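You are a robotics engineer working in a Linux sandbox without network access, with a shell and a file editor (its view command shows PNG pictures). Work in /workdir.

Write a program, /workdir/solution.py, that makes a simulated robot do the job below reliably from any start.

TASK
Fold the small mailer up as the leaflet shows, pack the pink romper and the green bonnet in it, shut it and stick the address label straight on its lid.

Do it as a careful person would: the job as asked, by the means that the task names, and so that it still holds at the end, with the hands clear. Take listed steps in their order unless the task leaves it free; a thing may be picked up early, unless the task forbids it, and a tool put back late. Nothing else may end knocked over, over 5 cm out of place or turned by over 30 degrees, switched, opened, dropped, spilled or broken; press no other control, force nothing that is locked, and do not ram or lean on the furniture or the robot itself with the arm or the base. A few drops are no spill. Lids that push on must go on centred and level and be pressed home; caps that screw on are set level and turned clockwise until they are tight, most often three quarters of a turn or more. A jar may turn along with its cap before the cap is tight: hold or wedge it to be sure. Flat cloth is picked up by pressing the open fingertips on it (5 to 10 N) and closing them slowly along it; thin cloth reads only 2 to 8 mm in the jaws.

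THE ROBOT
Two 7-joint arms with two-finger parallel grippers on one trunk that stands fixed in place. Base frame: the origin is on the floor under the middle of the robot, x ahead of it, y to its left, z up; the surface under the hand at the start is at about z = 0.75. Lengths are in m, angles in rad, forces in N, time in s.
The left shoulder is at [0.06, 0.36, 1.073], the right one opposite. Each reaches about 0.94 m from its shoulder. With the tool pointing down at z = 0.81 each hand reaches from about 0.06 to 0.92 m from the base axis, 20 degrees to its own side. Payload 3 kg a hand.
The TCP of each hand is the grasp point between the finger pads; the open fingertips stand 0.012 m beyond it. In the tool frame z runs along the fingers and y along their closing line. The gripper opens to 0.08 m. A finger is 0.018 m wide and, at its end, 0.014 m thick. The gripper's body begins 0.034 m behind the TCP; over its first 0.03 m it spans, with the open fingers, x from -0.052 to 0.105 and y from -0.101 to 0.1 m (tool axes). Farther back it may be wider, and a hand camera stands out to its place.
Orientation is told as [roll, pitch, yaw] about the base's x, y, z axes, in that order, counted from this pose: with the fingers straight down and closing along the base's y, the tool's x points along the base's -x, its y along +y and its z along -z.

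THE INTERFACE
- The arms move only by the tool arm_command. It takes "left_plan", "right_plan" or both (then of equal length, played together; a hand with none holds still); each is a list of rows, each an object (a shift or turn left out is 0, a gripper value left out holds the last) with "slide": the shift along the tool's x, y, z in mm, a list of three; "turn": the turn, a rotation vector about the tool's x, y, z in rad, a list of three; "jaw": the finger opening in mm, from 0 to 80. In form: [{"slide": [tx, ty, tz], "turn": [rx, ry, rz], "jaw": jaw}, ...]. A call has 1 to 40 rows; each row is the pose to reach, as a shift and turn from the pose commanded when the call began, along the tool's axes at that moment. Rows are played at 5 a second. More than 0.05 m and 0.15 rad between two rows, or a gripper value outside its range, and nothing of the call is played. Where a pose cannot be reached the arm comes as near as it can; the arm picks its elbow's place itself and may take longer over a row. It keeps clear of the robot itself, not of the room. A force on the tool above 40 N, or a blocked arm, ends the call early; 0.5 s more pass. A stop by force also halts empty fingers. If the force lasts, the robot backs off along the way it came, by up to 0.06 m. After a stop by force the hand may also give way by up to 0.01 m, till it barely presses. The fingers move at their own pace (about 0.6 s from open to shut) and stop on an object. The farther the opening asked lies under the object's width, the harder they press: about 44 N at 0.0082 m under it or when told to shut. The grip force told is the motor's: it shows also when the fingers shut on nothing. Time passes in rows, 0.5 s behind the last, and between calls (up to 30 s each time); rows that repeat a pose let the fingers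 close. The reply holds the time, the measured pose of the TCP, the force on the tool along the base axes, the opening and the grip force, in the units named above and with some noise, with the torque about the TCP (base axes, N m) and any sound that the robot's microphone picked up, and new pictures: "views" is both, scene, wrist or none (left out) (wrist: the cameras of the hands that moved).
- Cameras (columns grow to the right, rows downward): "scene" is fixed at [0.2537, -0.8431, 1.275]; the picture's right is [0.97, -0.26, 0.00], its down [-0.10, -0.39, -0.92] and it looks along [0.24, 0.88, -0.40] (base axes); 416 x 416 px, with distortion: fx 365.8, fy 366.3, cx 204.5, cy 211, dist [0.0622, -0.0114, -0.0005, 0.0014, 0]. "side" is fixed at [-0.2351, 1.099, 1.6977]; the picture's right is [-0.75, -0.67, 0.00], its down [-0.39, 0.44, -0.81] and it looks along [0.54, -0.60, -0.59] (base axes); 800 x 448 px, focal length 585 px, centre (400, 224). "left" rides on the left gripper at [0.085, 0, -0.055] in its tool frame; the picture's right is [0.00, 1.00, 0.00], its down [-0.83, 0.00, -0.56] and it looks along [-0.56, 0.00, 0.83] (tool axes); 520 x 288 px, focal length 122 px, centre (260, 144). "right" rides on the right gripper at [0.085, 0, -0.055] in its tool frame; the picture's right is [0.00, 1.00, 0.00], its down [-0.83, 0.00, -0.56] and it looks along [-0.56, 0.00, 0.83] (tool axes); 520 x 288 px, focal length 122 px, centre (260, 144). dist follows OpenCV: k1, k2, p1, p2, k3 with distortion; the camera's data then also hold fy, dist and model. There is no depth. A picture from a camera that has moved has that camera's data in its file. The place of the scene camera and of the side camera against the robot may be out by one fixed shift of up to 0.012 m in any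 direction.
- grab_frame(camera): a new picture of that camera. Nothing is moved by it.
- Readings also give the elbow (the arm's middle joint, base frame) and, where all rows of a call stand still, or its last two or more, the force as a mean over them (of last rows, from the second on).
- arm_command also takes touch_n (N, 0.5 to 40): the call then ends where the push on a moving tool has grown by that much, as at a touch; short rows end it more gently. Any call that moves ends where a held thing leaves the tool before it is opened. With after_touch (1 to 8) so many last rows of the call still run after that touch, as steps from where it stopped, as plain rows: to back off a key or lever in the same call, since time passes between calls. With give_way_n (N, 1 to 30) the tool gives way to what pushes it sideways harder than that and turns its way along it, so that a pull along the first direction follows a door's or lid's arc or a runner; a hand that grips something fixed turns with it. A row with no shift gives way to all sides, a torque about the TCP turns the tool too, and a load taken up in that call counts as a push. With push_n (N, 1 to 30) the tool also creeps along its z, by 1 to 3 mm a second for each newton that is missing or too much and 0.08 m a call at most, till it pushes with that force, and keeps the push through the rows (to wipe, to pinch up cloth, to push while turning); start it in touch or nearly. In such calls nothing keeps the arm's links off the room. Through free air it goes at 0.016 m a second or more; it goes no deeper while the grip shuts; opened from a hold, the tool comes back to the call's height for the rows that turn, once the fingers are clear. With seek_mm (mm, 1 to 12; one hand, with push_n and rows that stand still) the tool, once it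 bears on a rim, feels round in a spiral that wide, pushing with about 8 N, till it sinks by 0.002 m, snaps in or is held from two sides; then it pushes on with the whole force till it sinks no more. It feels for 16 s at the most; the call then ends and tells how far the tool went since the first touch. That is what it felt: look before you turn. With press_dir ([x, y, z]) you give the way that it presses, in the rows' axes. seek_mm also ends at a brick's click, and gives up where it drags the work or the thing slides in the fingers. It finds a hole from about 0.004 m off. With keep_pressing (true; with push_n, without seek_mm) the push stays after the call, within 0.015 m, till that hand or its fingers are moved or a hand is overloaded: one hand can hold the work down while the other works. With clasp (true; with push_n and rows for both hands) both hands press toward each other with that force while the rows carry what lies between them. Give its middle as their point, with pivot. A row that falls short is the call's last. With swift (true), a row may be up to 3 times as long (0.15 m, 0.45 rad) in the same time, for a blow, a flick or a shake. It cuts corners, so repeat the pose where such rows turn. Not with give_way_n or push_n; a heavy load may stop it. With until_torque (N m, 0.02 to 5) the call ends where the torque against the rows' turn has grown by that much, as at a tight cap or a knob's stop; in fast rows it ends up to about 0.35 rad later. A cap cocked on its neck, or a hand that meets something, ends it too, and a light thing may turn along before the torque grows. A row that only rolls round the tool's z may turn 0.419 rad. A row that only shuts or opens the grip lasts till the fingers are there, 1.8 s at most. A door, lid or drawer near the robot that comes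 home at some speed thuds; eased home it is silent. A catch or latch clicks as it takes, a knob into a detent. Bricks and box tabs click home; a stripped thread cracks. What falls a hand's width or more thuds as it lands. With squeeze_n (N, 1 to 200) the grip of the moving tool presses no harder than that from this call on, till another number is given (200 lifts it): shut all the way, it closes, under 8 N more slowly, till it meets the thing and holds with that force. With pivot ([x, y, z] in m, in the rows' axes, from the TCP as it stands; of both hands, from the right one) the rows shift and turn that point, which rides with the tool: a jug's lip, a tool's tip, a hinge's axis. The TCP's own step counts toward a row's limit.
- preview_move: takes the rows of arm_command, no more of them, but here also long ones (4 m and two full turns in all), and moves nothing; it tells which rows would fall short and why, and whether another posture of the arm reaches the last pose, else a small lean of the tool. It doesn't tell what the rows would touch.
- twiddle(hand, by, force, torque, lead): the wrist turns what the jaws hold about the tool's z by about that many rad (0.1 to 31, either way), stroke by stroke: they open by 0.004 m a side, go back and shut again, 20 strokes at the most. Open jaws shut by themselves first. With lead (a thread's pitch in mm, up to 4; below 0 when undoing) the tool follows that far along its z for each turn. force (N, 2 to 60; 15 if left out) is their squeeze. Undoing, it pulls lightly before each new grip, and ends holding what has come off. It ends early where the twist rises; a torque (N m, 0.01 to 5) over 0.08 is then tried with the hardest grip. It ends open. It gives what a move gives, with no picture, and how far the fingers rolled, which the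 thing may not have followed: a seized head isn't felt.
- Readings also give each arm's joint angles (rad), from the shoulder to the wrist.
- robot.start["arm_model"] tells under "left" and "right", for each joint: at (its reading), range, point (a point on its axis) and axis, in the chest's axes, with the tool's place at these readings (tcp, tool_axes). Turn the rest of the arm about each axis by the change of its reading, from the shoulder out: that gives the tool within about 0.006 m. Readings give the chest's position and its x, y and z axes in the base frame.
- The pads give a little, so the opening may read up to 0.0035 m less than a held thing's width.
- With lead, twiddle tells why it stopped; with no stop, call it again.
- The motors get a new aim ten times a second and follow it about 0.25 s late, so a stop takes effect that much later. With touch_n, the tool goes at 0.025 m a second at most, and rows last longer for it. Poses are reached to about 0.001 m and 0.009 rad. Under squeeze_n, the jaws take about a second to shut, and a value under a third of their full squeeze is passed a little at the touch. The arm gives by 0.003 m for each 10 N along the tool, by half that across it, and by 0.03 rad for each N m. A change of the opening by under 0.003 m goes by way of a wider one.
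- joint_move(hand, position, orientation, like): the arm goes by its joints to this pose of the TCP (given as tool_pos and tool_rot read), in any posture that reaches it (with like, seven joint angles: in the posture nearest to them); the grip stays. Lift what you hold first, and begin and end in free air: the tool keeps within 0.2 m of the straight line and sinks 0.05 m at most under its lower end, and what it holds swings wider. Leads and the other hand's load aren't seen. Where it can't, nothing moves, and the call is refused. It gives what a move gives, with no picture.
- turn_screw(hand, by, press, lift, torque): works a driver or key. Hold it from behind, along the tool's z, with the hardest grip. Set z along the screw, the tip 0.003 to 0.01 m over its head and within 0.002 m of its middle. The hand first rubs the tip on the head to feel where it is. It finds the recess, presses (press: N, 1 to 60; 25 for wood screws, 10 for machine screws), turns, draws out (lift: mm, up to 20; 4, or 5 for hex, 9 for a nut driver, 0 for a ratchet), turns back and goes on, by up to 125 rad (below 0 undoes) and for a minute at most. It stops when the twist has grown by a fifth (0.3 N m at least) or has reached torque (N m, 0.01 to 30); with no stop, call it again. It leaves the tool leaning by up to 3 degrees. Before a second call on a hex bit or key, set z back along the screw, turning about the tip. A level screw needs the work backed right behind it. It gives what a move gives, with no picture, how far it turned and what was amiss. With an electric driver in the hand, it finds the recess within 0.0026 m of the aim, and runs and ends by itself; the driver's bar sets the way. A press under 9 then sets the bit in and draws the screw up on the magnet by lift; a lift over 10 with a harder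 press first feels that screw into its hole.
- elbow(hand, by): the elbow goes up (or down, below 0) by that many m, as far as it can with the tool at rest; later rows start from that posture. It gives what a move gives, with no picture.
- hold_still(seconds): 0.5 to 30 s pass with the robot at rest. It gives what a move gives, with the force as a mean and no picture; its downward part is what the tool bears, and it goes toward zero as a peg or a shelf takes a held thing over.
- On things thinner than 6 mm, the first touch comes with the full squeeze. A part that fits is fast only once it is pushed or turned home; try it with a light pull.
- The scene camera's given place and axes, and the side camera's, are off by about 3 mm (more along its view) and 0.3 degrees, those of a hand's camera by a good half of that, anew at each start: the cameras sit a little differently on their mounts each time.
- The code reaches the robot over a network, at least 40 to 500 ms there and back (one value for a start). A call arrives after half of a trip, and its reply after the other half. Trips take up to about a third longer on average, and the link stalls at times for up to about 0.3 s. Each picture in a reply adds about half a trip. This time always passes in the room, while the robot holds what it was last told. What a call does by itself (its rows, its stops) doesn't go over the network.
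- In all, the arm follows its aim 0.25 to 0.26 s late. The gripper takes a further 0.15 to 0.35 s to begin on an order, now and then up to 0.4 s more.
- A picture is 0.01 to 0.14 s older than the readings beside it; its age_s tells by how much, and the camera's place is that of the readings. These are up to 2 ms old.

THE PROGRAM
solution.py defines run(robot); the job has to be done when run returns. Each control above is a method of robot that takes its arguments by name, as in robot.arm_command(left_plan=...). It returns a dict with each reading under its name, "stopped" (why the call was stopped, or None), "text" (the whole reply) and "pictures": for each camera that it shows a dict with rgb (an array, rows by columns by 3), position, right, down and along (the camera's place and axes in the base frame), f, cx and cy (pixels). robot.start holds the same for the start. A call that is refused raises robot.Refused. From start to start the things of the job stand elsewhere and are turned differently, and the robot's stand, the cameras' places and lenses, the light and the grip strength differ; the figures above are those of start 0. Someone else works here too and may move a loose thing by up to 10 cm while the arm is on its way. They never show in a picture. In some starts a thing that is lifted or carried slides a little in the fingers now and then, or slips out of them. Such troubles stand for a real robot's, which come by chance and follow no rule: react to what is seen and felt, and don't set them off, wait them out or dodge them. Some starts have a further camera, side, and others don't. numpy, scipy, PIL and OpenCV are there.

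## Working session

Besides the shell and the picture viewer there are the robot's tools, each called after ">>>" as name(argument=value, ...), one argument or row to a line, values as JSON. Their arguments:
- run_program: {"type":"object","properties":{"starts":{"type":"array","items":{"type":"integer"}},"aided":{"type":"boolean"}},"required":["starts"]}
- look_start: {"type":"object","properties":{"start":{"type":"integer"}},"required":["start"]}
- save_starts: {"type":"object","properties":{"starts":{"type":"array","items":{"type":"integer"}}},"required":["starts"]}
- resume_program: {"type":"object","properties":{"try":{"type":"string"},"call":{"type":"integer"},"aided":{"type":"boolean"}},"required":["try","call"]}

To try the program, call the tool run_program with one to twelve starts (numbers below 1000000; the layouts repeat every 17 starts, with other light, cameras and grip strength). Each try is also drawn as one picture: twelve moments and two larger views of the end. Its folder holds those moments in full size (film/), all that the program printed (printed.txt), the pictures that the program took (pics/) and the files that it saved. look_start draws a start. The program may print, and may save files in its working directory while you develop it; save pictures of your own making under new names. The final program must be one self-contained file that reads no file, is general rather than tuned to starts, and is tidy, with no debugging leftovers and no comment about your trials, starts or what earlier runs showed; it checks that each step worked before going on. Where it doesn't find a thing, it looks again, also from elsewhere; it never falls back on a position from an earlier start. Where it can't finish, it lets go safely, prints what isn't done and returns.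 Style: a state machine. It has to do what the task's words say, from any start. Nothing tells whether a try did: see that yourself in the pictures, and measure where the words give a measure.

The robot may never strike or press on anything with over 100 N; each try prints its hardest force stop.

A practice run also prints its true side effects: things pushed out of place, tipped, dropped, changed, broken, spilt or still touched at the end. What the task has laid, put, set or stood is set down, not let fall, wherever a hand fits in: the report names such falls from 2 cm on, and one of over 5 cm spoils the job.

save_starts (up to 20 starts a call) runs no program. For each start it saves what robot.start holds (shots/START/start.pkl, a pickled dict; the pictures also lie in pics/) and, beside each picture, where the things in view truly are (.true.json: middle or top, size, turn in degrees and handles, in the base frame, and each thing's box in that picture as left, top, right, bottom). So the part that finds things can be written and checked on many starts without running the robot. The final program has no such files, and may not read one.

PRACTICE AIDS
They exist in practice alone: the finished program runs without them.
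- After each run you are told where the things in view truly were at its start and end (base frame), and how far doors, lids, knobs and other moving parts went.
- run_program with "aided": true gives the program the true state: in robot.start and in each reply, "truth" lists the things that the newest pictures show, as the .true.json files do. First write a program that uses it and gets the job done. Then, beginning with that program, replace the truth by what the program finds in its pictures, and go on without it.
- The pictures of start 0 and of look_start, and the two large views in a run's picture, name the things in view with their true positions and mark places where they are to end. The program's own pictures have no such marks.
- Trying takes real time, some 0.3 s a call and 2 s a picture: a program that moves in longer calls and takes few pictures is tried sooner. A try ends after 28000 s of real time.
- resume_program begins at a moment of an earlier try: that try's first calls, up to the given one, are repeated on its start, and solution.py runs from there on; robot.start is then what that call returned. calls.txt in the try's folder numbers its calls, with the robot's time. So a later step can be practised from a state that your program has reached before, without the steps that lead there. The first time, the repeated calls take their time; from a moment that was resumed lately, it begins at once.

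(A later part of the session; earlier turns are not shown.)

```bash
cd /workdir && cat dev/steps.py
```

```text
def pull(g, d=55):
    two=lambda x,z: {s:[at(g,s,(x,205,z),aim(s),0)] for s in (1,-1)}
    mv2(g,two(62,120)); mv2(g,two(62,6),'low'); mv2(g,two(62,0),step=0.002)
    mv2(g,two(53-d,0),'pulled',step=0.004)
    mv2(g,{s:[rel(g,s,(4,0,2)),rel(g,s,(4,0,110),80)] for s in (1,-1)})
    refit(g,g.look('',('left','right')))

def front(g, s=1):
    refit(g,g.look('',('left','right')))
    Rq=aim(s,lean=22)
    pin=lambda x,z,l: at(g,-s,(x,45,z),aim(-s,lean=l),80,(-9,0,12))
    def push(x0,a,d,dx=0,dz=0,r=None):
        r=r or x0+113.5
        return at(g,s,(x0-r*cd(a)-1.25*sd(a)+dx,105,1.25+r*sd(a)-1.25*cd(a)+dz),Rq,80,(-9,0,12-d))
    def touch():
        mv(g,s,[push(-48.5,0,14,6)],must=False,step=0.001,touch_n=2); g.say('touch')
        return g.where(HAND[s],(-9,0,-2))[0]+113.5
    mv2(g,{s:[push(48.5,0,14,-30,80),push(48.5,0,14,-10,20),push(48.5,0,14,-6)],-s:[pin(100,60,-25),pin(100,6,-25)]})
    mv(g,-s,[pin(100,0,-25),pin(100,-2,-25)],step=0.002); mv(g,-s,[rel(g,-s,(-3,0,0))]); press(g,-s,24)
    dx=touch(); print('dx',dx)
    mv(g,s,[push(48.5,a,d,dx+1.5) for a,d in ((2,12),(5,11),(10,10),(15,10),(20,10),(25,10))]+STILL*2,'b25',step=0.008); g.look('',(HAND[s],))
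    mv(g,s,[push(48.5,a,10,dx+1) for a in (32,40,48,56,64,72)]+STILL*2,'b72',step=0.015); g.look('',(HAND[s],))
    mv(g,s,[push(48.5,a,10,dx) for a in (60,48,36)]+[push(48.5,28,10,dx-20)],step=0.025)
    unpin(g,-s); g.look('rest',(HAND[s],'side'))
    arc=lambda a: pin(48.5-34.5*cd(a)+2.5*sd(a),1.25+34.5*sd(a)+1.25*cd(a),-30)
    mv2(g,{-s:[pin(80,70,-30),pin(35,60,-30),arc(50)],s:[push(48.5,0,14,-25,50),push(48.5,0,14,-12,10)]})
    mv(g,-s,[arc(30),arc(15),arc(5)],step=0.006)
    mv(g,-s,[pin(14,0,-30),pin(14,-2,-30)],step=0.002); mv(g,-s,[rel(g,-s,(-3,0,0))]); press(g,-s,24)
    refit(g,g.look('flat',(HAND[s],'side')))
    mv(g,s,[push(-48.5,0,14,-6)]); dx=touch(); print('dx',dx)
    mv(g,s,[push(-48.5,a,d,dx+e) for a,d,e in ((5,13,1.5),(12,11,1.5),(25,9,1.5),(45,8,0.5),(60,8,0))],step=0.004)
    face=lambda a,r=56: push(-48.5,a,0,dx,0,r)
    mv(g,s,[face(a) for a in (75,90,103,115,128,140)]+STILL*2,'a140',step=0.008); g.look('',(HAND[s],)); front2(g,s,dx)
def front2(g, s=1, dx=0):
    Rq=aim(s,lean=22)
    face=lambda a,d=0,r=56: at(g,s,(-48.5-r*cd(a)-1.25*sd(a)+dx,105,1.25+r*sd(a)-1.25*cd(a)),Rq,80,(-9,0,12))
    hold(g,22)
    mv(g,s,[face(115),face(95),face(70),face(70,r=110)],step=0.02)
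    flap=lambda z: at(g,s,(0,200,z),aim(s,-90,0,15),66,(9,0,12))
    mv(g,s,[rel(g,s,(10,40,40)),at(g,s,(-10,200,130),aim(s,-45,0,15),66),flap(60),flap(8)]); mv(g,s,[flap(-1)],step=0.002); press(g,s)
    unpin(g,-s); mv(g,-s,[rel(g,-s,(-10,0,50)),rel(g,-s,(-10,0,150))]); refit(g,g.look('free',(HAND[-s],'side')))

def flap_pin(g, s):
    flap=lambda z: at(g,s,(-10,175,z),aim(s,0,0,0),60)
    mv(g,s,[flap(130),flap(8)]); mv(g,s,[flap(-1)],step=0.002); press(g,s)

def back(g, s=-1):
    def push(a,d,r=217.5):
        return at(g,s,(48.5+r*cd(a)+1.25*sd(a),50,1.25+r*sd(a)-1.25*cd(a)),aim(s),0,(9,0,12-d))
    mv(g,s,[at(g,s,(150,50,230),aim(s),0),at(g,s,(265,50,180),aim(s),0),push(24,20,232)])
    mv(g,s,[push(a,20) for a in (28,36,44,52,60,68,76,84)]+[push(a,0,196) for a in (92,100,108,116,124,132,138)],step=0.025)
    mv(g,s,[push(144,0,196)]+STILL*2,'d144',step=0.008); g.look('',(HAND[s],'side')); hold(g,25)
    mv(g,s,[push(a,0,196) for a in (130,115,100,85,70,62)]+[push(62,0,270)],step=0.04); refit(g,g.look('rest',(HAND[s],'side')))

def ear_point(w, th, r, e, s, gap=0):
    """outer face of an ear; w=+1 back wall, -1 front wall"""
    n=s*sd(e)-(1.25+gap)*cd(e); y=100+s*cd(e)+(1.25+gap)*sd(e)
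    return (w*(48.5+r*cd(th)-n*sd(th)), y, 1.25+r*sd(th)+n*cd(th))
def front_ear_path(s, th=72):
    R=aim(s,0,8)
    far=lambda e,d,q=35,gap=0: (ear_point(-1,th+d,29,e,q,gap),R,0,(-9,-15,12))
    near=lambda e,d,q=30: (ear_point(-1,th+d,29,e,q),R,0,(9,-15,12))
    return [far(0,0,35,14),far(0,0,35,3),far(5,0),far(15,0),far(35,0),far(55,0),far(75,0,36),far(90,0,42),near(105,0,26),near(120,0,26),near(130,0,26)]
def shift(p,d): return ((p[0][0]+d[0],p[0][1]+d[1],p[0][2]+d[2]),)+p[1:]
def hold(g,t): g.last=g.robot.hold_still(seconds=t)
def touching(s, point, normal, R, jaw=0, finger=0):
    """fingertip corner that leads against a face (mirrored frame)"""
    ys=(-15,15) if finger==0 else (finger*(jaw/2+1.3),finger*(jaw/2+15))
    C=np.array([(x,y,12.) for x in (-9,9) for y in ys]); M=np.array([1,s,1.]); n=np.array(normal,float)
    d=((C*M)@R.T*M)@n; w=np.exp(-(d-d.min())/2.5); w/=w.sum()
    return (np.array(point)+n*(w@d-d.min()),R,jaw,tuple(w@C))
def ear_touch(s,w,th,r,e,q,R,jaw=0,finger=0,gap=0):
    p=np.array(ear_point(w,th,r,e,q,gap)); n=np.array(ear_point(w,th,r,e,q,gap+1))-p
    return touching(s,p,n,R,jaw,finger)
def ears(g, s=-1, thb=80, thf=78, give=1.0, t=18):
    A=lambda P: [at(g,s,*p) for p in P]; cams=(HAND[s],'scene')
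    P=front_ear_path(s,thf)
    mv(g,s,A([shift(P[0],(-10,60,200)),shift(P[0],(-10,0,70)),P[0]]))
    mv(g,s,A(P[1:])+STILL*2,'f135',step=0.008); g.look('',cams[:1]); hold(g,t)
    mv(g,s,A([shift(P[-1],(10,25,0)),shift(P[-1],(10,50,20)),shift(P[-1],(10,70,100))]),step=0.025)
    R=aim(s,83,21,55); p=lambda e,d,q=36,gap=0: ear_touch(s,1,thb+d*give,36,e,q,R,gap=gap)
    P=[p(0,0,58,14),p(0,0,36,14),p(0,0,36,4),p(4,10),p(12,17),p(30,15),p(50,12),p(70,6),p(88,0)]
    mv(g,s,A([shift(P[0],(-30,20,110)),shift(P[0],(0,10,30)),P[0],P[1]]),'b0'); joints(g); g.look('',cams[:1])
    mv(g,s,A(P[2:5])+STILL*2,'b12',step=0.008); g.look('',cams)
    mv(g,s,A(P[5:])+STILL*2,'b88',step=0.008); g.look('',cams); hold(g,6)
    mv(g,s,A([shift(P[-1],(5,25,8)),shift(P[-1],(5,55,30)),shift(P[-1],(-20,80,100))]),step=0.025); g.look('rest',cams[:1])
    R=aim(s,10,22,0); p=lambda e,d,q=36,gap=0: ear_touch(s,1,thb+d*give,33,e,q,R,80,-1,gap)
    P=[p(45,0,56,10),p(45,0,38,8),p(55,2),p(70,4),p(90,0),p(105,-3),p(120,-5,34),p(130,-7,32),p(138,-8,32)]
    mv(g,s,A([shift(P[0],(-30,15,90)),shift(P[0],(-8,8,25)),P[0],P[1]]),'c0'); joints(g); g.look('',cams[:1])
    mv(g,s,A(P[2:])+STILL*2,'c135',step=0.008); g.look('',cams); hold(g,t)
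    mv(g,s,A([shift(P[-1],(-3,22,0)),shift(P[-1],(-8,45,12)),shift(P[-1],(-35,70,100))]),step=0.025); g.look('rest',cams)

def home(g, s, p=None, R=None):
    h=HAND[s]; R=aim(s) if R is None else R; p=np.array(p or (0.52,0.22*s,1.02))
    g.last=g.robot.joint_move(hand=h,position=p.round(4).tolist(),orientation=Rot.from_matrix(R@DOWN).as_euler('xyz').round(4).tolist(),like=[0.15,0.05,0.15,2.25,0,0.85,0.3])
    g.sync(h); print('home',h,g.last['t'],g.last[h+'_joint angles'])
def joints(g): print('   ',g.last['left_joint angles'],g.last['right_joint angles'])
def wall_grip(g, s, th, r=38, y=70, tilt=10, jaw=None, d=(0,0,0)):
    R=rot('y',th-90)@aim(s,-90,0,tilt)
    return at(g,s,(-48.5-r*cd(th)+d[0],y+(r-38)*math.tan(math.radians(tilt))+d[1],1.25+r*sd(th)+d[2]),R,jaw)
def grip(g, s, th=78, y=70):
    mv(g,s,[at(g,s,(-80,y+20,170),aim(s,-90),36),wall_grip(g,s,th,75,y,d=(-5,0,0))]); mv(g,s,[wall_grip(g,s,th,38,y,d=(-4,0,0))]+STILL,step=0.015)
    mv(g,s,[(None,None,0)]); mv(g,s,[wall_grip(g,s,th,38,y)]+STILL,'gripped')
def seat(g, s, th=78, y=70):
    mv(g,s,[wall_grip(g,s,th,38,y,d=(0,0,-4))]+STILL*2,'pressed',step=0.002)
def release(g, s, th=78, y=70):
    mv(g,s,[wall_grip(g,s,th,38,y),(None,None,30)]); mv(g,s,[wall_grip(g,s,th,80,y),wall_grip(g,s,th,150,y)],step=0.03)
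def g1(g):
    unpin(g,1); mv(g,1,[rel(g,1,(0,20,150))]); home(g,1); home(g,-1); refit(g,g.look('',('left','scene')))
    grip(g,1); g.frame((0.555,-0.04),0); mv(g,1,[rel(g,1,(0,0,2)),wall_grip(g,1,78,d=(0,0,2))],step=0.02); seat(g,1); joints(g)
    refit(g,g.look('',('left','scene')))
    ears(g,-1,80,78); g.say('end'); joints(g)

def rolled(g, a, pose, deg, y):
    """pose turned about the line Y=y on the table, so that the side away from hand a rises"""
    Q=g.B@rot('x',-a*deg)@g.B.T; c=g.P(0,a*y,0)
    return (c+Q@(pose[0]-c),Q@pose[1],pose[2])
def flap(g, s=-1, th=78, pivot=238, roll=13.5):
    y0=(pivot+241)*cd(roll)-pivot-20
    a=-s; cams=(HAND[s],'scene')
    def under(al,yaw,tilt,r=112,X=0):
        gap=1.25+9*abs(sd(yaw))*sd(min(90,al+tilt))+15*abs(cd(yaw))*sd(min(90,al+tilt))
        return at(g,s,(X,103.3+r*cd(al)+gap*sd(al),1.25+r*sd(al)-gap*cd(al)),aim(s,yaw,0,tilt),0)
    tip=lambda y,z: at(g,s,(0,y,z),aim(s,90,0,38),0,(9,0,12))
    held=wall_grip(g,a,th)
    mv2(g,{a:[held]+[rolled(g,a,held,roll*k/4,pivot) for k in (1,2,3,4)],s:[tip(245,170)]},step=0.02)
    mv(g,s,[tip(245,80)]); mv(g,s,[tip(y0,80)]+STILL,'in',step=0.012); g.look('',cams)
    mv2(g,{a:[rolled(g,a,held,roll*k/6,pivot) for k in (5,4,3,2,1,0)]+[wall_grip(g,a,th,d=(0,0,-4))]+STILL*2,
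           s:[tip(min(y,y0),80) for y in (207,205,202,197,191,184,182)]},'down',step=0.012); g.look('',cams)
    flap2(g,s)
def flap2(g,s):
    cams=(HAND[s],'scene')
    def under(al,yaw,tilt,r=112,X=0):
        gap=1.25+9*abs(sd(yaw))*sd(min(90,al+tilt))+15*abs(cd(yaw))*sd(min(90,al+tilt))
        return at(g,s,(X,103.3+r*cd(al)+gap*sd(al),1.25+r*sd(al)-gap*cd(al)),aim(s,yaw,0,tilt),0)
    mv(g,s,[under(*v) for v in ((56,90,30,112,-20),(58,60,24,114,-24),(60,30,16,116,-24),(62,0,10,118,-20),(72,0,0,118,-14),(80,0,0,120,-14),(90,0,0,120,-14))]+STILL*2,'f90',step=0.012); g.look('',cams)
def square(g, a):
    mv(g,a,[wall_grip(g,a,t,d=(0,0,-4)) for t in (84,87,90)]+STILL*2,'sq',step=0.004)
def tuck_grip(g, a, th, r=197, y=60, jaw=None, dz=0):
    R=rot('y',90-th)@aim(a,-90,0,10)
    return at(g,a,(48.5+r*cd(th),y,1.25+r*sd(th)+dz),R,jaw)
def roller(g,s): return lambda yi,z,jaw: at(g,s,(-12,yi+jaw/2,z),aim(s),jaw)
def roll1(g, s=-1):
    P=roller(g,s)
    mv(g,s,[P(135,121,20),P(135,121,44),P(135,121,70)]+STILL*2+[P(121,120,70)],step=0.008)
    mv(g,s,[P(100,118,70),P(77,107,70)]+STILL*2,'i45',step=0.01); g.look('',(HAND[s],'scene'))
def detour(g, a=1):
    cams=(HAND[a],HAND[-a],'scene')
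    release(g,a,90); g.look('released',cams)
    mv(g,a,[at(g,a,(-30,90,250),aim(a,-90,0,10),80),tuck_grip(g,a,76,250),tuck_grip(g,a,76)]+STILL)
    mv(g,a,[(None,None,0)],'tuck'); g.look('',cams)
    mv(g,a,[tuck_grip(g,a,t,dz=-1) for t in (80,84,88,92)]+STILL*2,'t92',step=0.01); g.look('',cams)
def roll2(g, s=-1):
    cams=(HAND[s],); P=roller(g,s)
    mv(g,s,[P(60,92,70),P(52,70,70)]+STILL*2,'i90',step=0.01); g.look('',cams)
    mv(g,s,[P(52,55,70),P(52,55,60)]+STILL*2+[P(54,40,60),P(54,40,54)]+STILL*2+[P(60,27,47)]+STILL*2,'i135',step=0.008); g.look('',cams)
    mv(g,s,[P(78,27,28)]+STILL*2,'j28',step=0.004)
    mv(g,s,[P(100,27,0)]+STILL*5,'shut',step=0.004); g.look('',cams)
    mv(g,s,STILL*3,squeeze_n=8)
    mv(g,s,[P(100,15,0)]+STILL*3,'z15',step=0.002); g.look('',cams)
    mv(g,s,[P(100,19,0),P(85,19,30)]+STILL*2,'open',must=False); g.look('',cams)
    mv(g,s,[rel(g,s,(0,0,60)),rel(g,s,(-20,60,130))],step=0.02,squeeze_n=200); g.look('rest',cams+('scene',))
def untuck(g,a):
    mv(g,a,[(None,None,60)]); mv(g,a,[rel(g,a,(0,0,45)),rel(g,a,(-60,80,45))]); home(g,a); home(g,-a); refit(g,g.look('free',('left','right','scene')))
def side2(g,s=1):
    a=-s; grip(g,a,83); mv(g,a,[wall_grip(g,a,83)]); seat(g,a,83); refit(g,g.look('',(HAND[a],'scene')))
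    ears(g,s,84,83,give=0.4); flap(g,s,83,104,20.5); square(g,a); roll1(g,s); roll2(g,s); release(g,a,90)
```

```bash
cd /workdir && cat dev/steps2.py && cat dev/e17.py && cat dev/model.py
```

```text
def thing(g, n, cams=('left',)):
    T=g.look('',cams); t=T.get(n)
    if t is None: print('   not seen',n); return None
    if 'corners' in t: print('   ',n,[np.round(g.B.T@(np.array(c)-g.o)*1000).astype(int).tolist() for c in t['corners']+[t['centre']]],t['top_z'])
    else: print('   ',n,np.round(g.B.T@(np.array(t['centre'])-g.o)*1000).tolist(),t['size'],t['yaw'],t['tilt'])
    return t
def pack(g, n, z):
    s=1; t=thing(g,n)
    def over(t,h):
        yaw=(t['yaw']-90+125)%180-125; R=rot('z',yaw)@DOWN
        return (np.array(t['centre'][:2]+[0.75+h/1000])-R@[0,-0.048,0.012],R,78)
    mv(g,s,[over(t,130),over(t,40)]+STILL); t=thing(g,n)
    mv(g,s,[over(t,40),over(t,20)]+STILL); mv(g,s,[over(t,4)],'touch',must=False,step=0.004,touch_n=3)
    mv(g,s,STILL*3+[(None,None,j) for j in (62,46,30,15,0)]+STILL,'shut',push_n=10,must=False)
    mv(g,s,[rel(g,s,(0,0,40))]+STILL,'lift',step=0.015)
    mv(g,s,[rel(g,s,(0,0,130))]); thing(g,n)
    R=aim(s,-6,13)
    mv(g,s,[at(g,s,(-25,170,175),R),at(g,s,(-10,25,175),R)]+STILL,'over'); thing(g,n,('left','scene'))
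    mv(g,s,[at(g,s,(-8,25,z+55),R),at(g,s,(-8,40,z+22),R),at(g,s,(-8,48,z),R)]+STILL*2,'in',step=0.02,must=False); thing(g,n,('left','side'))
    mv(g,s,[(None,None,44)]); mv(g,s,[at(g,s,(-12,45,110),R),at(g,s,(-30,60,180),R)],step=0.025); thing(g,n)
def lid_point(ph, u, n=0): return np.array([48.5-u*sd(ph)+n*cd(ph),0,66.25+u*cd(ph)+n*sd(ph)])
def wing_touch(s, ph, om, w, u, R, gap=0):
    f=lambda k: lid_point(ph,u,-w*sd(om)+k*cd(om))+[0,91.5+w*cd(om)+k*sd(om),0]
    p=f(1.25+gap); return touching(s,p,f(2.25+gap)-p,R)
def tuck_face(ph, ta, v, gap=0):
    a=ph+ta; n=np.array([cd(a),0,sd(a)])
    return lid_point(ph,93.5)+v*np.array([-sd(a),0,cd(a)])+(1.25+gap)*n, n
def tuck_touch(s, ph, ta, v, y, R, gap=0):
    p,n=tuck_face(ph,ta,v,gap); return touching(s,p+[0,y,0],n,R)
def grip2(g, s, y, tilt, th=88, r=48):
    W=lambda r,d=(0,0,0),jaw=None: wall_grip(g,s,th,r,y,tilt,jaw,d)
    mv(g,s,[W(150,(-25,0,0),26),W(80,(-6,0,0))]); mv(g,s,[W(r,(-4,0,0))]+STILL,step=0.015)
    mv(g,s,[(None,None,0)]); mv(g,s,[W(r),W(r,(0,0,-3))]+STILL,'gripped',step=0.004)
def release2(g, s, y, tilt, th=88, r=48):
    W=lambda r,d=(0,0,0),jaw=None: wall_grip(g,s,th,r,y,tilt,jaw,d)
    mv(g,s,[W(r),(None,None,22)]); mv(g,s,[W(85,(-3,0,0)),W(150,(-30,0,0)),W(190,(-50,50,0))],step=0.03)
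def tuck_crease(g, s, ph=0):
    R=aim(s); p=lambda ta,gap=0,v=46: at(g,s,*tuck_touch(s,ph,ta,v,22,R,gap))
    mv(g,s,[at(g,s,(-20,90,270),R,0),at(g,s,(85,30,270),R,0),p(0,22)]+STILL)
    mv(g,s,[p(t) for t in (0,15,30,45,60,75,90,100)]+STILL*2,'t100',step=0.008); g.look('',(HAND[s],'scene'))
    mv(g,s,[p(t) for t in (85,65,45)]+[p(45,25),rel(g,s,(20,60,90))],step=0.025); g.look('rest',('scene',))
def wing(g, s, ph=0, t=20):
    R=aim(s,83,21,55); p=lambda om,gap=0,w=42: wing_touch(s,ph,om,w,48,R,gap); A=lambda P: [at(g,s,*q) for q in P]
    mv(g,s,A([shift(p(0,24),(0,75,70)),shift(p(0,24),(0,40,20)),p(0,24)])+STILL,'w0'); joints(g)
    mv(g,s,A([p(o) for o in (0,15,30,45,60,75,90,105,120,132,142)])+STILL*2,'w135',step=0.008); g.look('',(HAND[s],'scene')); hold(g,t)
    mv(g,s,A([p(120),p(95),p(70),p(70,25),shift(p(70,25),(-10,50,50))]),step=0.025); g.look('rest',(HAND[s],'scene'))
def straddle(s, ph, ta, v, a, y=30):
    """front finger on the tuck v from the ridge, rear finger on the lid a from it"""
    f,_=tuck_face(ph,ta,v); r=lid_point(ph,93.5-a,1.25); d=r-f
    return ((f+r)/2+[0,y,0],aim(s,-90,math.degrees(math.atan2(d[2],d[0]))),float(np.linalg.norm(d))-2.6)
def solve_a(ph, ta, v, J):
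    return -v*cd(ta)+math.sqrt(max(0,(J+1)**2-(v*sd(ta))**2))
def shut_path(s, y=0):
    S=[(0,84,46,14),(8,84,46,18),(16,84,45,24),(24,84,44,30),(30,86,44,34),(32,96,44,34),(33,106,43,34),(34,115,42,34),(42,115,42,34),(50,115,41,34),(57,115,38,36),(64,113,30,42)]
    P=[straddle(s,*q,y) for q in S]
    J=P[3][2]; P[4]=P[4][:2]+(J,)
    P[:3]=[(tuck_face(ph,ta,v)[0]+[0,y,0],aim(s,-90,-18),J,(0,-J/2-1.3,12)) for ph,ta,v in ((2,84,44),(11,84,44),(18,84,44))]
    J=P[7][2]; P[7:]=[p[:2]+(J,) for p in P[7:]]
    rear=lambda ph,u,lean,dz=0: (lid_point(ph,u,1.25)+[0,y,dz],aim(s,-90,lean),J,(0,J/2+1.3,12))
    return P,[rear(72,52,14),rear(80,58,6),rear(88,66,0),rear(90,66,0,-3)],S
def strip_pin(g, s):
    p=lambda z: at(g,s,(-30,106,z),aim(s,-90,0,15),0)
    mv(g,s,[at(g,s,(-30,150,190),aim(s,-90,0,15),0),at(g,s,(-30,125,110),aim(s,-90,0,15),0),p(76)]+STILL)
    mv(g,s,[p(66)],step=0.003); press(g,s,12)
def shut(g, s=1):
    A=lambda P: [at(g,s,*q) for q in P]; P,Q,_=shut_path(s); cams=(HAND[s],)
    mv(g,s,A([shift(P[0],(10,30,100)),shift(P[0],(38,0,66))])+STILL*2,'s0'); joints(g)
    mv(g,s,A([shift(P[0],(36,0,34)),shift(P[0],(24,0,15))])+STILL,'s1',step=0.008); g.look('',cams)
    mv(g,s,A([shift(P[0],(10,0,3)),P[0]])+STILL,'p0',step=0.006); g.look('',cams)
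    mv(g,s,A(P[1:5])+STILL,'p30',step=0.006); g.look('',cams)
    for k in (5,6,7): mv(g,s,A([P[k]])+STILL,'k%d'%k,step=0.006,must=False); g.look('',cams)
    mv(g,s,A(P[8:10])+STILL,'p50',step=0.006); g.look('',cams)
    mv(g,s,A(P[10:])+STILL,'p64',step=0.006); g.look('',cams); joints(g)
    mv(g,s,A(Q)+STILL*2,'p90',step=0.008); g.look('',cams)
    mv(g,s,[rel(g,s,(0,0,30)),rel(g,s,(0,20,110))],step=0.02); g.look('rest',cams+('side',))
def run(robot):
    script(robot,(0.5561,-0.0355),-1.05,t)
def t(g):
    g.jaw['left']=22; g.jaw['right']=0
    mv(g,-1,[rel(g,-1,(0,90,40))]); shut(g,1)

# The blank, in mm. Box frame: origin on the table under the floor's middle, x towards the lid, y left, z up.
CARD = 2.5
HALF_X, HALF_Y, WALL = 48.5, 103.3, 65.0

def _rect(x0, x1, y0, y1):
    return [(x0, y0), (x1, y0), (x1, y1), (x0, y1)]

def _panels():
    """name: (parent, point on the hinge, outward direction, outline), all as the blank lies flat."""
    panels = {
        'floor': (None, (0, 0), (1, 0), _rect(-48.5, 48.5, -103.3, 103.3)),
        'front': ('floor', (-48.5, 0), (-1, 0), [(-48.5, -100), (-48.5, 100), (-113.5, 100), (-113.5, 10.5), (-106, 7.5),
                                                 (-103, 0), (-106, -7.5), (-113.5, -10.5), (-113.5, -100)]),
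        'back': ('floor', (48.5, 0), (1, 0), _rect(48.5, 113.5, -100, 100)),
        'lid': ('back', (113.5, 0), (1, 0), _rect(113.5, 207, -91.5, 91.5)),
        'tuck': ('lid', (207, 0), (1, 0), [(207, -87), (246, -87), (256, -84.3), (263.3, -77), (266, -67), (266, 67),
                                           (263.3, 77), (256, 84.3), (246, 87), (207, 87)]),
    }
    ear = [(51.5, 100), (111, 100), (111, 119), (95.5, 144), (54.5, 144), (51.5, 140)]
    wing = [(115, 91.5), (200, 91.5), (181, 147.5), (156, 147.5), (141, 135.5), (128, 121), (119.5, 106.5)]
    for side, s in (('left', 1), ('right', -1)):
        for name, parent, y, outline in (
                ('front ear', 'front', 100, [(-a, b) for a, b in ear]), ('back ear', 'back', 100, ear),
                ('wing', 'lid', 91.5, wing), ('outer', 'floor', 103.3, _rect(-49.5, 49.5, 103.3, 168.3)),
                ('top', side + ' outer', 168.3, _rect(-45.5, 45.5, 168.3, 175.3)),
                ('inner', side + ' top', 175.3, [(-45.5, 175.3), (45.5, 175.3), (42.5, 238.5), (-42.5, 238.5)])):
            panels[side + ' ' + name] = (parent, (0, s * y), (0, s), [(a, s * b) for a, b in outline])
    return panels

PANELS = _panels()

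def panel_frames(angles):
    """name: (R, t), which carry a point of the flat blank to its folded place in the box frame."""
    frames = {}
    for name, (parent, hinge, out, _) in PANELS.items():
        if parent is None:
            frames[name] = (np.eye(3), np.zeros(3))
            continue
        turn = rot((out[1], -out[0], 0), angles.get(name, 0.0))
        pivot = np.array([hinge[0], hinge[1], CARD / 2])
        R, t = frames[parent]
        frames[name] = (R @ turn, R @ (pivot - turn @ pivot) + t)
    return frames
```

```bash
cd /workdir && ls runs | tail -12 && for r in 048 050; do echo == $r; cat runs/${r}_start9/printed.txt | cut -c1-230; done
```

```text
039_start9
040_start9
041_start9
042_start9
043_start9
044_start9
045_start9
046_start9
047_start9
048_start9
049_start9
050_start9
== 048
s0 t=620 l(65.4 30.5 218.1) F(0.2 0.2 -0.3) w47.6 g0
    [0.337, 0.728, 0.274, 1.222, 0.016, 1.536, -1.014] [-0.002, 0.157, 0.068, 2.436, 1.677, 0.82, 0.288]
s1 t=622 l(51.4 31.2 169.3) F(-1.1 -0.6 1.3) w47.7 g0
  LOOK  bw=87 fw=88 liw=92 llw=81 low=90 lwt=88 rlw=80 row=90 rwt=83 tf=74 box[1.0, 1.0, 5.0] yaw-1 tilt4
p0 t=625 l(28.6 30.6 156.9) F(0.6 0.6 1.9) w47.7 g1
  LOOK  bw=89 fw=88 liw=92 llw=81 low=90 lwt=87 l=9 rlw=80 row=90 rwt=83 tf=74 box[6.0, 2.0, 1.0] yaw-4 tilt0
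p24 t=628 l(-4.8 30.8 140.3) F(1.6 -1.4 4.3) w47.6 g0
  LOOK  bw=91 fw=88 liw=92 llw=81 low=90 lwt=87 l=20 rlw=82 row=90 rwt=83 tf=88 box[-0.0, 0.0, 3.0] yaw-3 tilt2
p40 t=631 l(-17.9 30.4 117.0) F(-2.6 -0.7 4.4) w48.3 g2
  LOOK  bw=91 fw=88 liw=89 llw=88 low=90 lwt=91 l=39 rlw=88 row=90 rwt=86 tf=92 box[1.0, 1.0, 1.0] yaw-2 tilt0
p52 t=634 l(-9.7 30.7 90.3) F(-1.7 -0.3 2.9) w47.7 g0
  LOOK  bw=91 fw=88 lfe=89 liw=89 llw=89 low=90 lwt=91 l=65 rlw=89 rwt=86 tf=69 box[28.0, 2.0, 1.0] yaw-1 tilt0
p64 t=636 l(-12.2 31.1 82.9) F(0.6 -1.3 2.3) w47.7 g0
  LOOK  bw=91 fw=88 lfe=89 liw=89 llw=89 low=90 lwt=91 l=73 rlw=89 rwt=86 tf=52 box[29.0, 3.0, 1.0] yaw-1 tilt0
    [0.541, 0.468, 0.105, 2.107, -0.337, 0.454, -0.665] [-0.002, 0.157, 0.068, 2.435, 1.677, 0.82, 0.288]
p90 t=638 l(-35.9 30.8 71.4) F(1.8 1.4 12.1) w47.8 g1
  LOOK  bw=91 fw=88 lfe=89 liw=89 llw=89 low=90 lwt=91 l=86 rlw=89 rwt=86 tf=36 box[10.0, 5.0, 1.0] yaw0 tilt0
  LOOK rest bw=91 fw=88 liw=89 llw=88 low=90 lwt=91 l=49 rlw=88 row=90 rwt=86 tf=44 box[4.0, 6.0, 1.0] yaw0 tilt0
FRAME [ 0.5561 -0.0355] -1.05
== 050
s0 t=621 l(67.9 1.6 221.3) F(-0.2 -0.1 0.4) w54.8 g0
    [0.377, 0.744, 0.284, 1.189, -0.019, 1.494, -0.967] [-0.117, 0.065, -0.045, 2.443, 1.429, 0.96, 0.393]
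s1 t=623 l(53.5 1.4 170.8) F(-0.1 1.7 0.4) w54.8 g0
  LOOK  bw=87 fw=88 lbe=89 liw=92 llw=81 low=90 lwt=88 l=2 rlw=80 rwt=83 tf=62 box[-0.0, -1.0, 1.0] yaw-1 tilt0
p0 t=626 l(29.3 1.2 156.5) F(-0.3 -0.1 2.5) w54.9 g0
  LOOK  bw=90 fw=88 lbe=89 liw=92 llw=81 low=90 lwt=87 l=10 rlw=80 rwt=83 tf=73 box[-0.0, -1.0, 1.0] yaw-1 tilt0
p30 t=629 l(-7.5 1.1 126.1) F(1.3 1.3 4.0) w55.1 g1
  LOOK  bw=91 fw=88 lbe=89 liw=92 llw=81 low=90 lwt=87 l=21 rlw=82 rwt=84 tf=100 box[-7.0, -1.0, 2.0] yaw-1 tilt0
k5 t=631 l(-7.8 0.9 120.2) F(-0.8 -0.0 3.6) w54.5 g1
  LOOK  bw=91 fw=88 lbe=89 liw=92 llw=81 low=90 lwt=87 l=19 rlw=81 rwt=85 tf=114 box[-11.0, -1.0, 1.0] yaw-1 tilt0
k6 t=633 l(-6.4 1.0 115.9) F(-0.5 1.4 3.7) w46.8 g2
  LOOK  bw=91 fw=88 lbe=89 liw=92 llw=81 low=90 lwt=87 l=16 rlw=81 rwt=85 tf=126 box[-16.0, -1.0, 1.0] yaw-1 tilt0
k7 t=635 l(-4.0 0.6 113.9) F(0.1 2.0 2.9) w39.7 g3
  LOOK  bw=91 fw=88 lbe=89 liw=92 llw=81 lwt=87 l=12 riw=95 rlw=80 rwt=85 tf=134 box[-19.0, -1.0, 1.0] yaw-1 tilt0
p50 t=638 l(-15.0 0.9 103.3) F(-3.8 3.2 16.1) w40.6 g1
  LOOK  bw=91 fw=88 lbe=89 liw=92 llw=82 lwt=87 l=21 riw=93 rlw=82 rwt=86 tf=143 box[-30.0, -1.0, 2.0] yaw0 tilt0
p64 t=641 l(-12.3 0.1 103.7) F(-0.3 7.7 35.6) w43.5 g14
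  LOOK  bw=91 fw=88 liw=90 llw=85 low=90 lwt=89 l=26 riw=90 rlw=85 rwt=89 tf=136 box[-30.0, -2.0, 6.0] yaw0 tilt6
    [0.709, 0.447, -0.028, 2.11, -0.579, 0.361, -0.368] [-0.117, 0.065, -0.045, 2.443, 1.429, 0.96, 0.393]
p90 t=643 l(-11.6 -0.8 106.5) F(-1.7 -2.2 8.1) w40.3 g3 STOP row 2 (left hand): the force on the tool passed its limit at 54 N (the readings are from after the stop); the commanded
halted
  LOOK  bw=91 fw=88 lbe=89 liw=90 llw=81 low=90 lwt=89 l=19 riw=91 rlw=81 rwt=89 tf=143 box[-35.0, -2.0, 4.0] yaw0 tilt3
FRAME [ 0.5561 -0.0355] -1.05
```

```bash
cd /workdir && cat clear.py t10.py t12.py ik.py; ls runs/048_start9 runs/048_start9/pics | head -50
```

```text
exec(open('/workdir/dev/base.py').read()); exec(open('/workdir/dev/model.py').read())
def _box(x0,x1,y0,y1,z0,z1,s=4):
    ax=[np.linspace(a,b,max(2,int(abs(b-a)/s)+1)) for a,b in ((x0,x1),(y0,y1),(z0,z1))]
    G=np.stack(np.meshgrid(*ax,indexing='ij'),-1); m=np.ones(G.shape[:3],bool); m[1:-1,1:-1,1:-1]=False
    return G[m]
def _cyl(r,z0,z1):
    a,z=np.meshgrid(np.linspace(0,6.283,50),np.arange(z0,z1,6.)); return np.stack([r*np.cos(a),r*np.sin(a),z],-1).reshape(-1,3)
_palm=_box(-1,1,-101,101,-105,-34,0.2)[::1] if False else None
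def _mk():
    p=_box(-20,20,-101,101,-105,-34); p[:,0]*=1+0.55*np.clip((-34-p[:,2])/60,0,1)*(1-0.8*(np.abs(p[:,1])/101)**1)
    cam=_box(-15,15,-15,15,-14,14)@rot('y',-34).T+[95,0,-66]
    rod=np.linspace([35,0,-92],[85,0,-72],20); rod=np.vstack([rod+[0,a,b] for a in(-4,4) for b in(-4,4)])
    pil=_box(30,98,-22,22,-140,-108)@rot('z',-135).T
    return dict(palm=p,blk=_box(-52,-30,-18,18,-79,-42),cam=np.vstack([cam,rod]),l7=_cyl(45,-155,-105),pilot=pil,l6=_cyl(55,-290,-155))
_BODY=_mk()
def hand_pts(jaw):
    d=dict(_BODY)
    for s,n in((1,'f+'),(-1,'f-')):
        t=_box(-9,9,0,15,-5,12,2); u=_box(-10,10,0,15,-34,-5,2); u[:,1]+=11*np.clip((-5-u[:,2])/19,0,1)
        for q,k in((t,'tip'),(u,'fin')):
            q=q.copy(); q[:,1]=s*(q[:,1]+jaw/2); d[k+n[1]]=q
    return d
def poly_d(P,poly):
    A=np.array(poly,float); Bv=np.roll(A,-1,0); E=Bv-A; D=P[:,None,:]-A
    t=np.clip((D*E).sum(-1)/(E*E).sum(-1),0,1); d=np.linalg.norm(D-t[...,None]*E,axis=-1).min(1)
    c=((A[:,1]>P[:,None,1])!=(Bv[:,1]>P[:,None,1]))&(P[:,None,0]<A[:,0]+(P[:,None,1]-A[:,1])*E[:,0]/np.where(E[:,1]==0,1e-9,E[:,1]))
    return np.where(c.sum(1)%2==1,0,d)
def clearance(tip,R,jaw,angles,off=(0,0,12),lim=8,boxes=(),skip=()):
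    """tip: box-frame place of tool point off. returns {(part,panel): mm} under lim"""
    F=panel_frames(angles); out={}
    for n,q in hand_pts(jaw).items():
        W=(q-np.array(off))@R.T+np.array(tip)
        if W[:,2].min()<lim and n[:3]!='tip': out[(n,'table')]=W[:,2].min()
        for bn,lo,hi in boxes:
            d=np.linalg.norm(np.maximum(0,np.maximum(np.array(lo)-W,W-np.array(hi))),axis=1).min()
            if d<lim+8: out[(n,bn)]=d
        for pn,(Rp,t) in F.items():
            if pn in skip: continue
            L=(W-t)@Rp; dz=np.maximum(0,np.abs(L[:,2]-1.25)-1.25); m=dz<lim
            if not m.any(): continue
            d=np.hypot(poly_d(L[m,:2],PANELS[pn][3]),dz[m]).min()
            if d<lim: out[(n,pn)]=d
    return out
def show(tag,*a,**k):
    print(tag,' '.join('%s/%s:%.0f'%(p[0],p[1].replace(' ','_'),d) for p,d in sorted(clearance(*a,**k).items(),key=lambda x:x[1])))
FEEDER=[('feeder',(-110,-460,0),(110,-285,77))]
exec(open('/workdir/ik.py').read())
def formed(**k):
    A={'front':90,'back':88}
    for s in ('left','right'):
        A.update({s+' front ear':90,s+' back ear':90,s+' outer':90,s+' top':88,s+' inner':92})
    A.update({n.replace('_',' '):v for n,v in k.items()}); return A
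if __name__=='__main__':
  for lean in (0,10,15,20):
    for X in (-15,-8,0):
        for z in (24,28):
            show('lean%d X%d z%d'%(lean,X,z),(X,0,z),aim(1,0,lean),40,formed(),lim=10)
exec(open('/workdir/t10.py').read().split("if __name__")[0]); exec(open('dev/steps.py').read()); exec(open('dev/steps2.py').read())
SK=('left front ear','right front ear','left outer','right outer','left inner','right inner','left back ear','right back ear')
P,Q,S0=shut_path(1); q=np.array([0.15,0.05,0.15,2.25,0,0.85,0.3])
S=[q[:3] for q in S0]+[(72,93,0),(80,91,0),(88,90,0),(90,90,0)]
for (ph,ta,v),p in zip(S,P+Q):
    off=p[3] if len(p)>3 else (0,0,12)
    w=np.array([0.555,-0.035,0.75])+(p[0]-p[1]@np.array(off))/1000; q,e=ARM[1].reach(w,p[1],q)
    show('J%.0f ph%d lean%.0f e%.0f m%.2f'%(p[2],ph,math.degrees(math.asin(p[1][0,2])),e,ARM[1].margin(q).min()),p[0],p[1],p[2],formed(back=90,left_wing=84,right_wing=84,tuck=ta,lid=ph),off=off,lim=7,skip=SK)

for ph in (0,10,20,30,45): show('pin',(-30,-106,70),aim(-1,-90,0,15),0,formed(back=90,left_wing=81,right_wing=81 if ph<25 else 88,tuck=90,lid=ph),lim=8,skip=SK)
import pickle, json
exec(open('/workdir/clear.py').read())
class Arm:
    def __init__(s,start,h):
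        m=start['arm_model'][h]; s.h=h
        J=m['joints'] if 'joints' in m else m
        s.at=np.array(J['at'] if isinstance(J,dict) else [j['at'] for j in J]); g=lambda k: np.array(J[k] if isinstance(J,dict) else [j[k] for j in J],float)
        s.rng=g('range'); s.pt=g('point'); s.ax=g('axis'); s.tcp=np.array(m['tcp']); s.R0=np.array(m['tool_axes']).T
        s.c=np.array(start['chest position']); s.C=np.array(start['chest axes']).T
        s.q0=np.array(start[h+'_joint angles'])
    def fk(s,q):
        R=np.eye(3); t=np.zeros(3); P=[];A=[]
        for i in range(7):
            P.append(R@s.pt[i]+t); A.append(R@s.ax[i])
            a=s.ax[i]; th=q[i]-s.at[i]; K=np.array([[0,-a[2],a[1]],[a[2],0,-a[0]],[-a[1],a[0],0]]); r=np.eye(3)+math.sin(th)*K+(1-math.cos(th))*K@K
            t=R@(s.pt[i]-r@s.pt[i])+t; R=R@r
        return s.C@(R@s.tcp+t)+s.c, s.C@R@s.R0, np.array(P)@s.C.T+s.c, np.array(A)@s.C.T
    def solve(s,p,R,q,it=60,centre=0.0):
        q=q.copy(); mid=s.rng.mean(1); half=(s.rng[:,1]-s.rng[:,0])/2
        for k in range(it):
            x,Rx,P,A=s.fk(q); e=np.r_[p-x,0.3*Rot.from_matrix(R@Rx.T).as_rotvec()]
            if np.linalg.norm(e)<2e-4 and k>3: break
            J=np.vstack([np.cross(A,x-P).T,0.3*A.T]); u=(q-mid)/half
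            W=np.ones(7)
            for _ in range(2):
                Jw=J*W; Ji=Jw.T@np.linalg.inv(Jw@Jw.T+1e-4*np.eye(6)); dq=W*(Ji@e)+W*((np.eye(7)-Ji@Jw)@(-centre*u**5*(k<it//2)))
                W=np.where(((q+dq>s.rng[:,1]-0.03)&(dq>0))|((q+dq<s.rng[:,0]+0.03)&(dq<0)),0.02,W)
            q=np.clip(q+dq*min(1,0.3/max(1e-9,np.abs(dq).max())),s.rng[:,0]+0.02,s.rng[:,1]-0.02)
        return q,np.linalg.norm(e)*1000
    def reach(s,p,R,q=None):
        q=s.q0 if q is None else q
        x,Rx,_,_=s.fk(q); rv=Rot.from_matrix(R@Rx.T).as_rotvec()
        for k in np.linspace(0.15,1,7): q,e=s.solve(x+(p-x)*k,Rot.from_rotvec(rv*k).as_matrix()@Rx,q,15,0.2)
        return s.solve(p,R,q,40,0.2)
    def margin(s,q): return np.minimum(q-s.rng[:,0],s.rng[:,1]-q)
def start(n): return pickle.load(open('/workdir/shots/%d/start.pkl'%n,'rb'))
def truths(n):
    T={}
    for c in ('scene','side','left','right'):
        try: T.update({t['name']:t for t in json.load(open('/workdir/shots/%d/pics/000_%s.true.json'%(n,c)))['things']})
        except FileNotFoundError: pass
    return T
_S=start(9); ARM={1:Arm(_S,'left'),-1:Arm(_S,'right')}
LAY=[(0.285,0.1),(0.34,-0.1),(0.435,-0.05),(0.49,-0.1),(0.54,-0.05)]
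def feas(tag,s,xyz,R,off=(0,0,12)):
    out=[]
    for x,y in LAY:
        p=np.array([x,y,0.75])+np.array([xyz[0],s*xyz[1],xyz[2]])/1000-R@np.array([off[0],s*off[1],off[2]])/1000
        q,e=ARM[s].reach(p,R); m=ARM[s].margin(q)
        out.append('X%.0f(q%d)'%(e,m.argmin()+1) if e>1 else 'ok%.2f(q%d)'%(m.min(),m.argmin()+1))
    print(tag,HAND[s][0],' '.join(out))
def swivel(a,q):
    _,_,P,_=a.fk(q); S,E,W=P[0],P[3],P[4]; u=(W-S)/np.linalg.norm(W-S); up=np.array([0,0,1.])-u*u[2]; up/=np.linalg.norm(up); out=np.cross(up,u)*(1 if a.h=='left' else -1)
    return math.degrees(math.atan2((E-S)@out,(E-S)@up))
def solve_sw(a,p,R,sw,q=None):
    q=np.array([-1.0,0.6,1.5,2.3,-0.6,1.0,0.3]) if q is None else q.copy()
    for k in range(60):
        x,Rx,P,A=a.fk(q); s0=swivel(a,q); e=np.r_[p-x,0.3*Rot.from_matrix(R@Rx.T).as_rotvec(),0.2*math.radians(sw-s0)]
        if np.linalg.norm(e)<1e-4: break
        J=np.vstack([np.cross(A,x-P).T,0.3*A.T,[0.2*math.radians(swivel(a,q+1e-4*d)-s0)/1e-4 for d in np.eye(7)]])
        dq=J.T@np.linalg.solve(J@J.T+1e-5*np.eye(7),e); q=np.clip(q+dq*min(1,0.25/np.abs(dq).max()),a.rng[:,0]+.02,a.rng[:,1]-.02)
    return q,np.linalg.norm(e)*1000
runs/048_start9:
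calls.txt
film
film.png
log.txt
pics
printed.txt
solution.py

runs/048_start9/pics:
348_left.json
348_left.png
351_left.json
351_left.png
352_scene.json
352_scene.png
354_left.json
354_left.png
355_scene.json
355_scene.png
357_left.json
357_left.png
358_scene.json
358_scene.png
360_left.json
360_left.png
361_scene.json
361_scene.png
363_left.json
363_left.png
364_scene.json
364_scene.png
366_left.json
366_left.png
367_scene.json
367_scene.png
369_left.json
369_left.png
370_scene.json
370_scene.png
372_left.json
372_left.png
373_scene.json
373_scene.png
374_side.json
374_side.png
```

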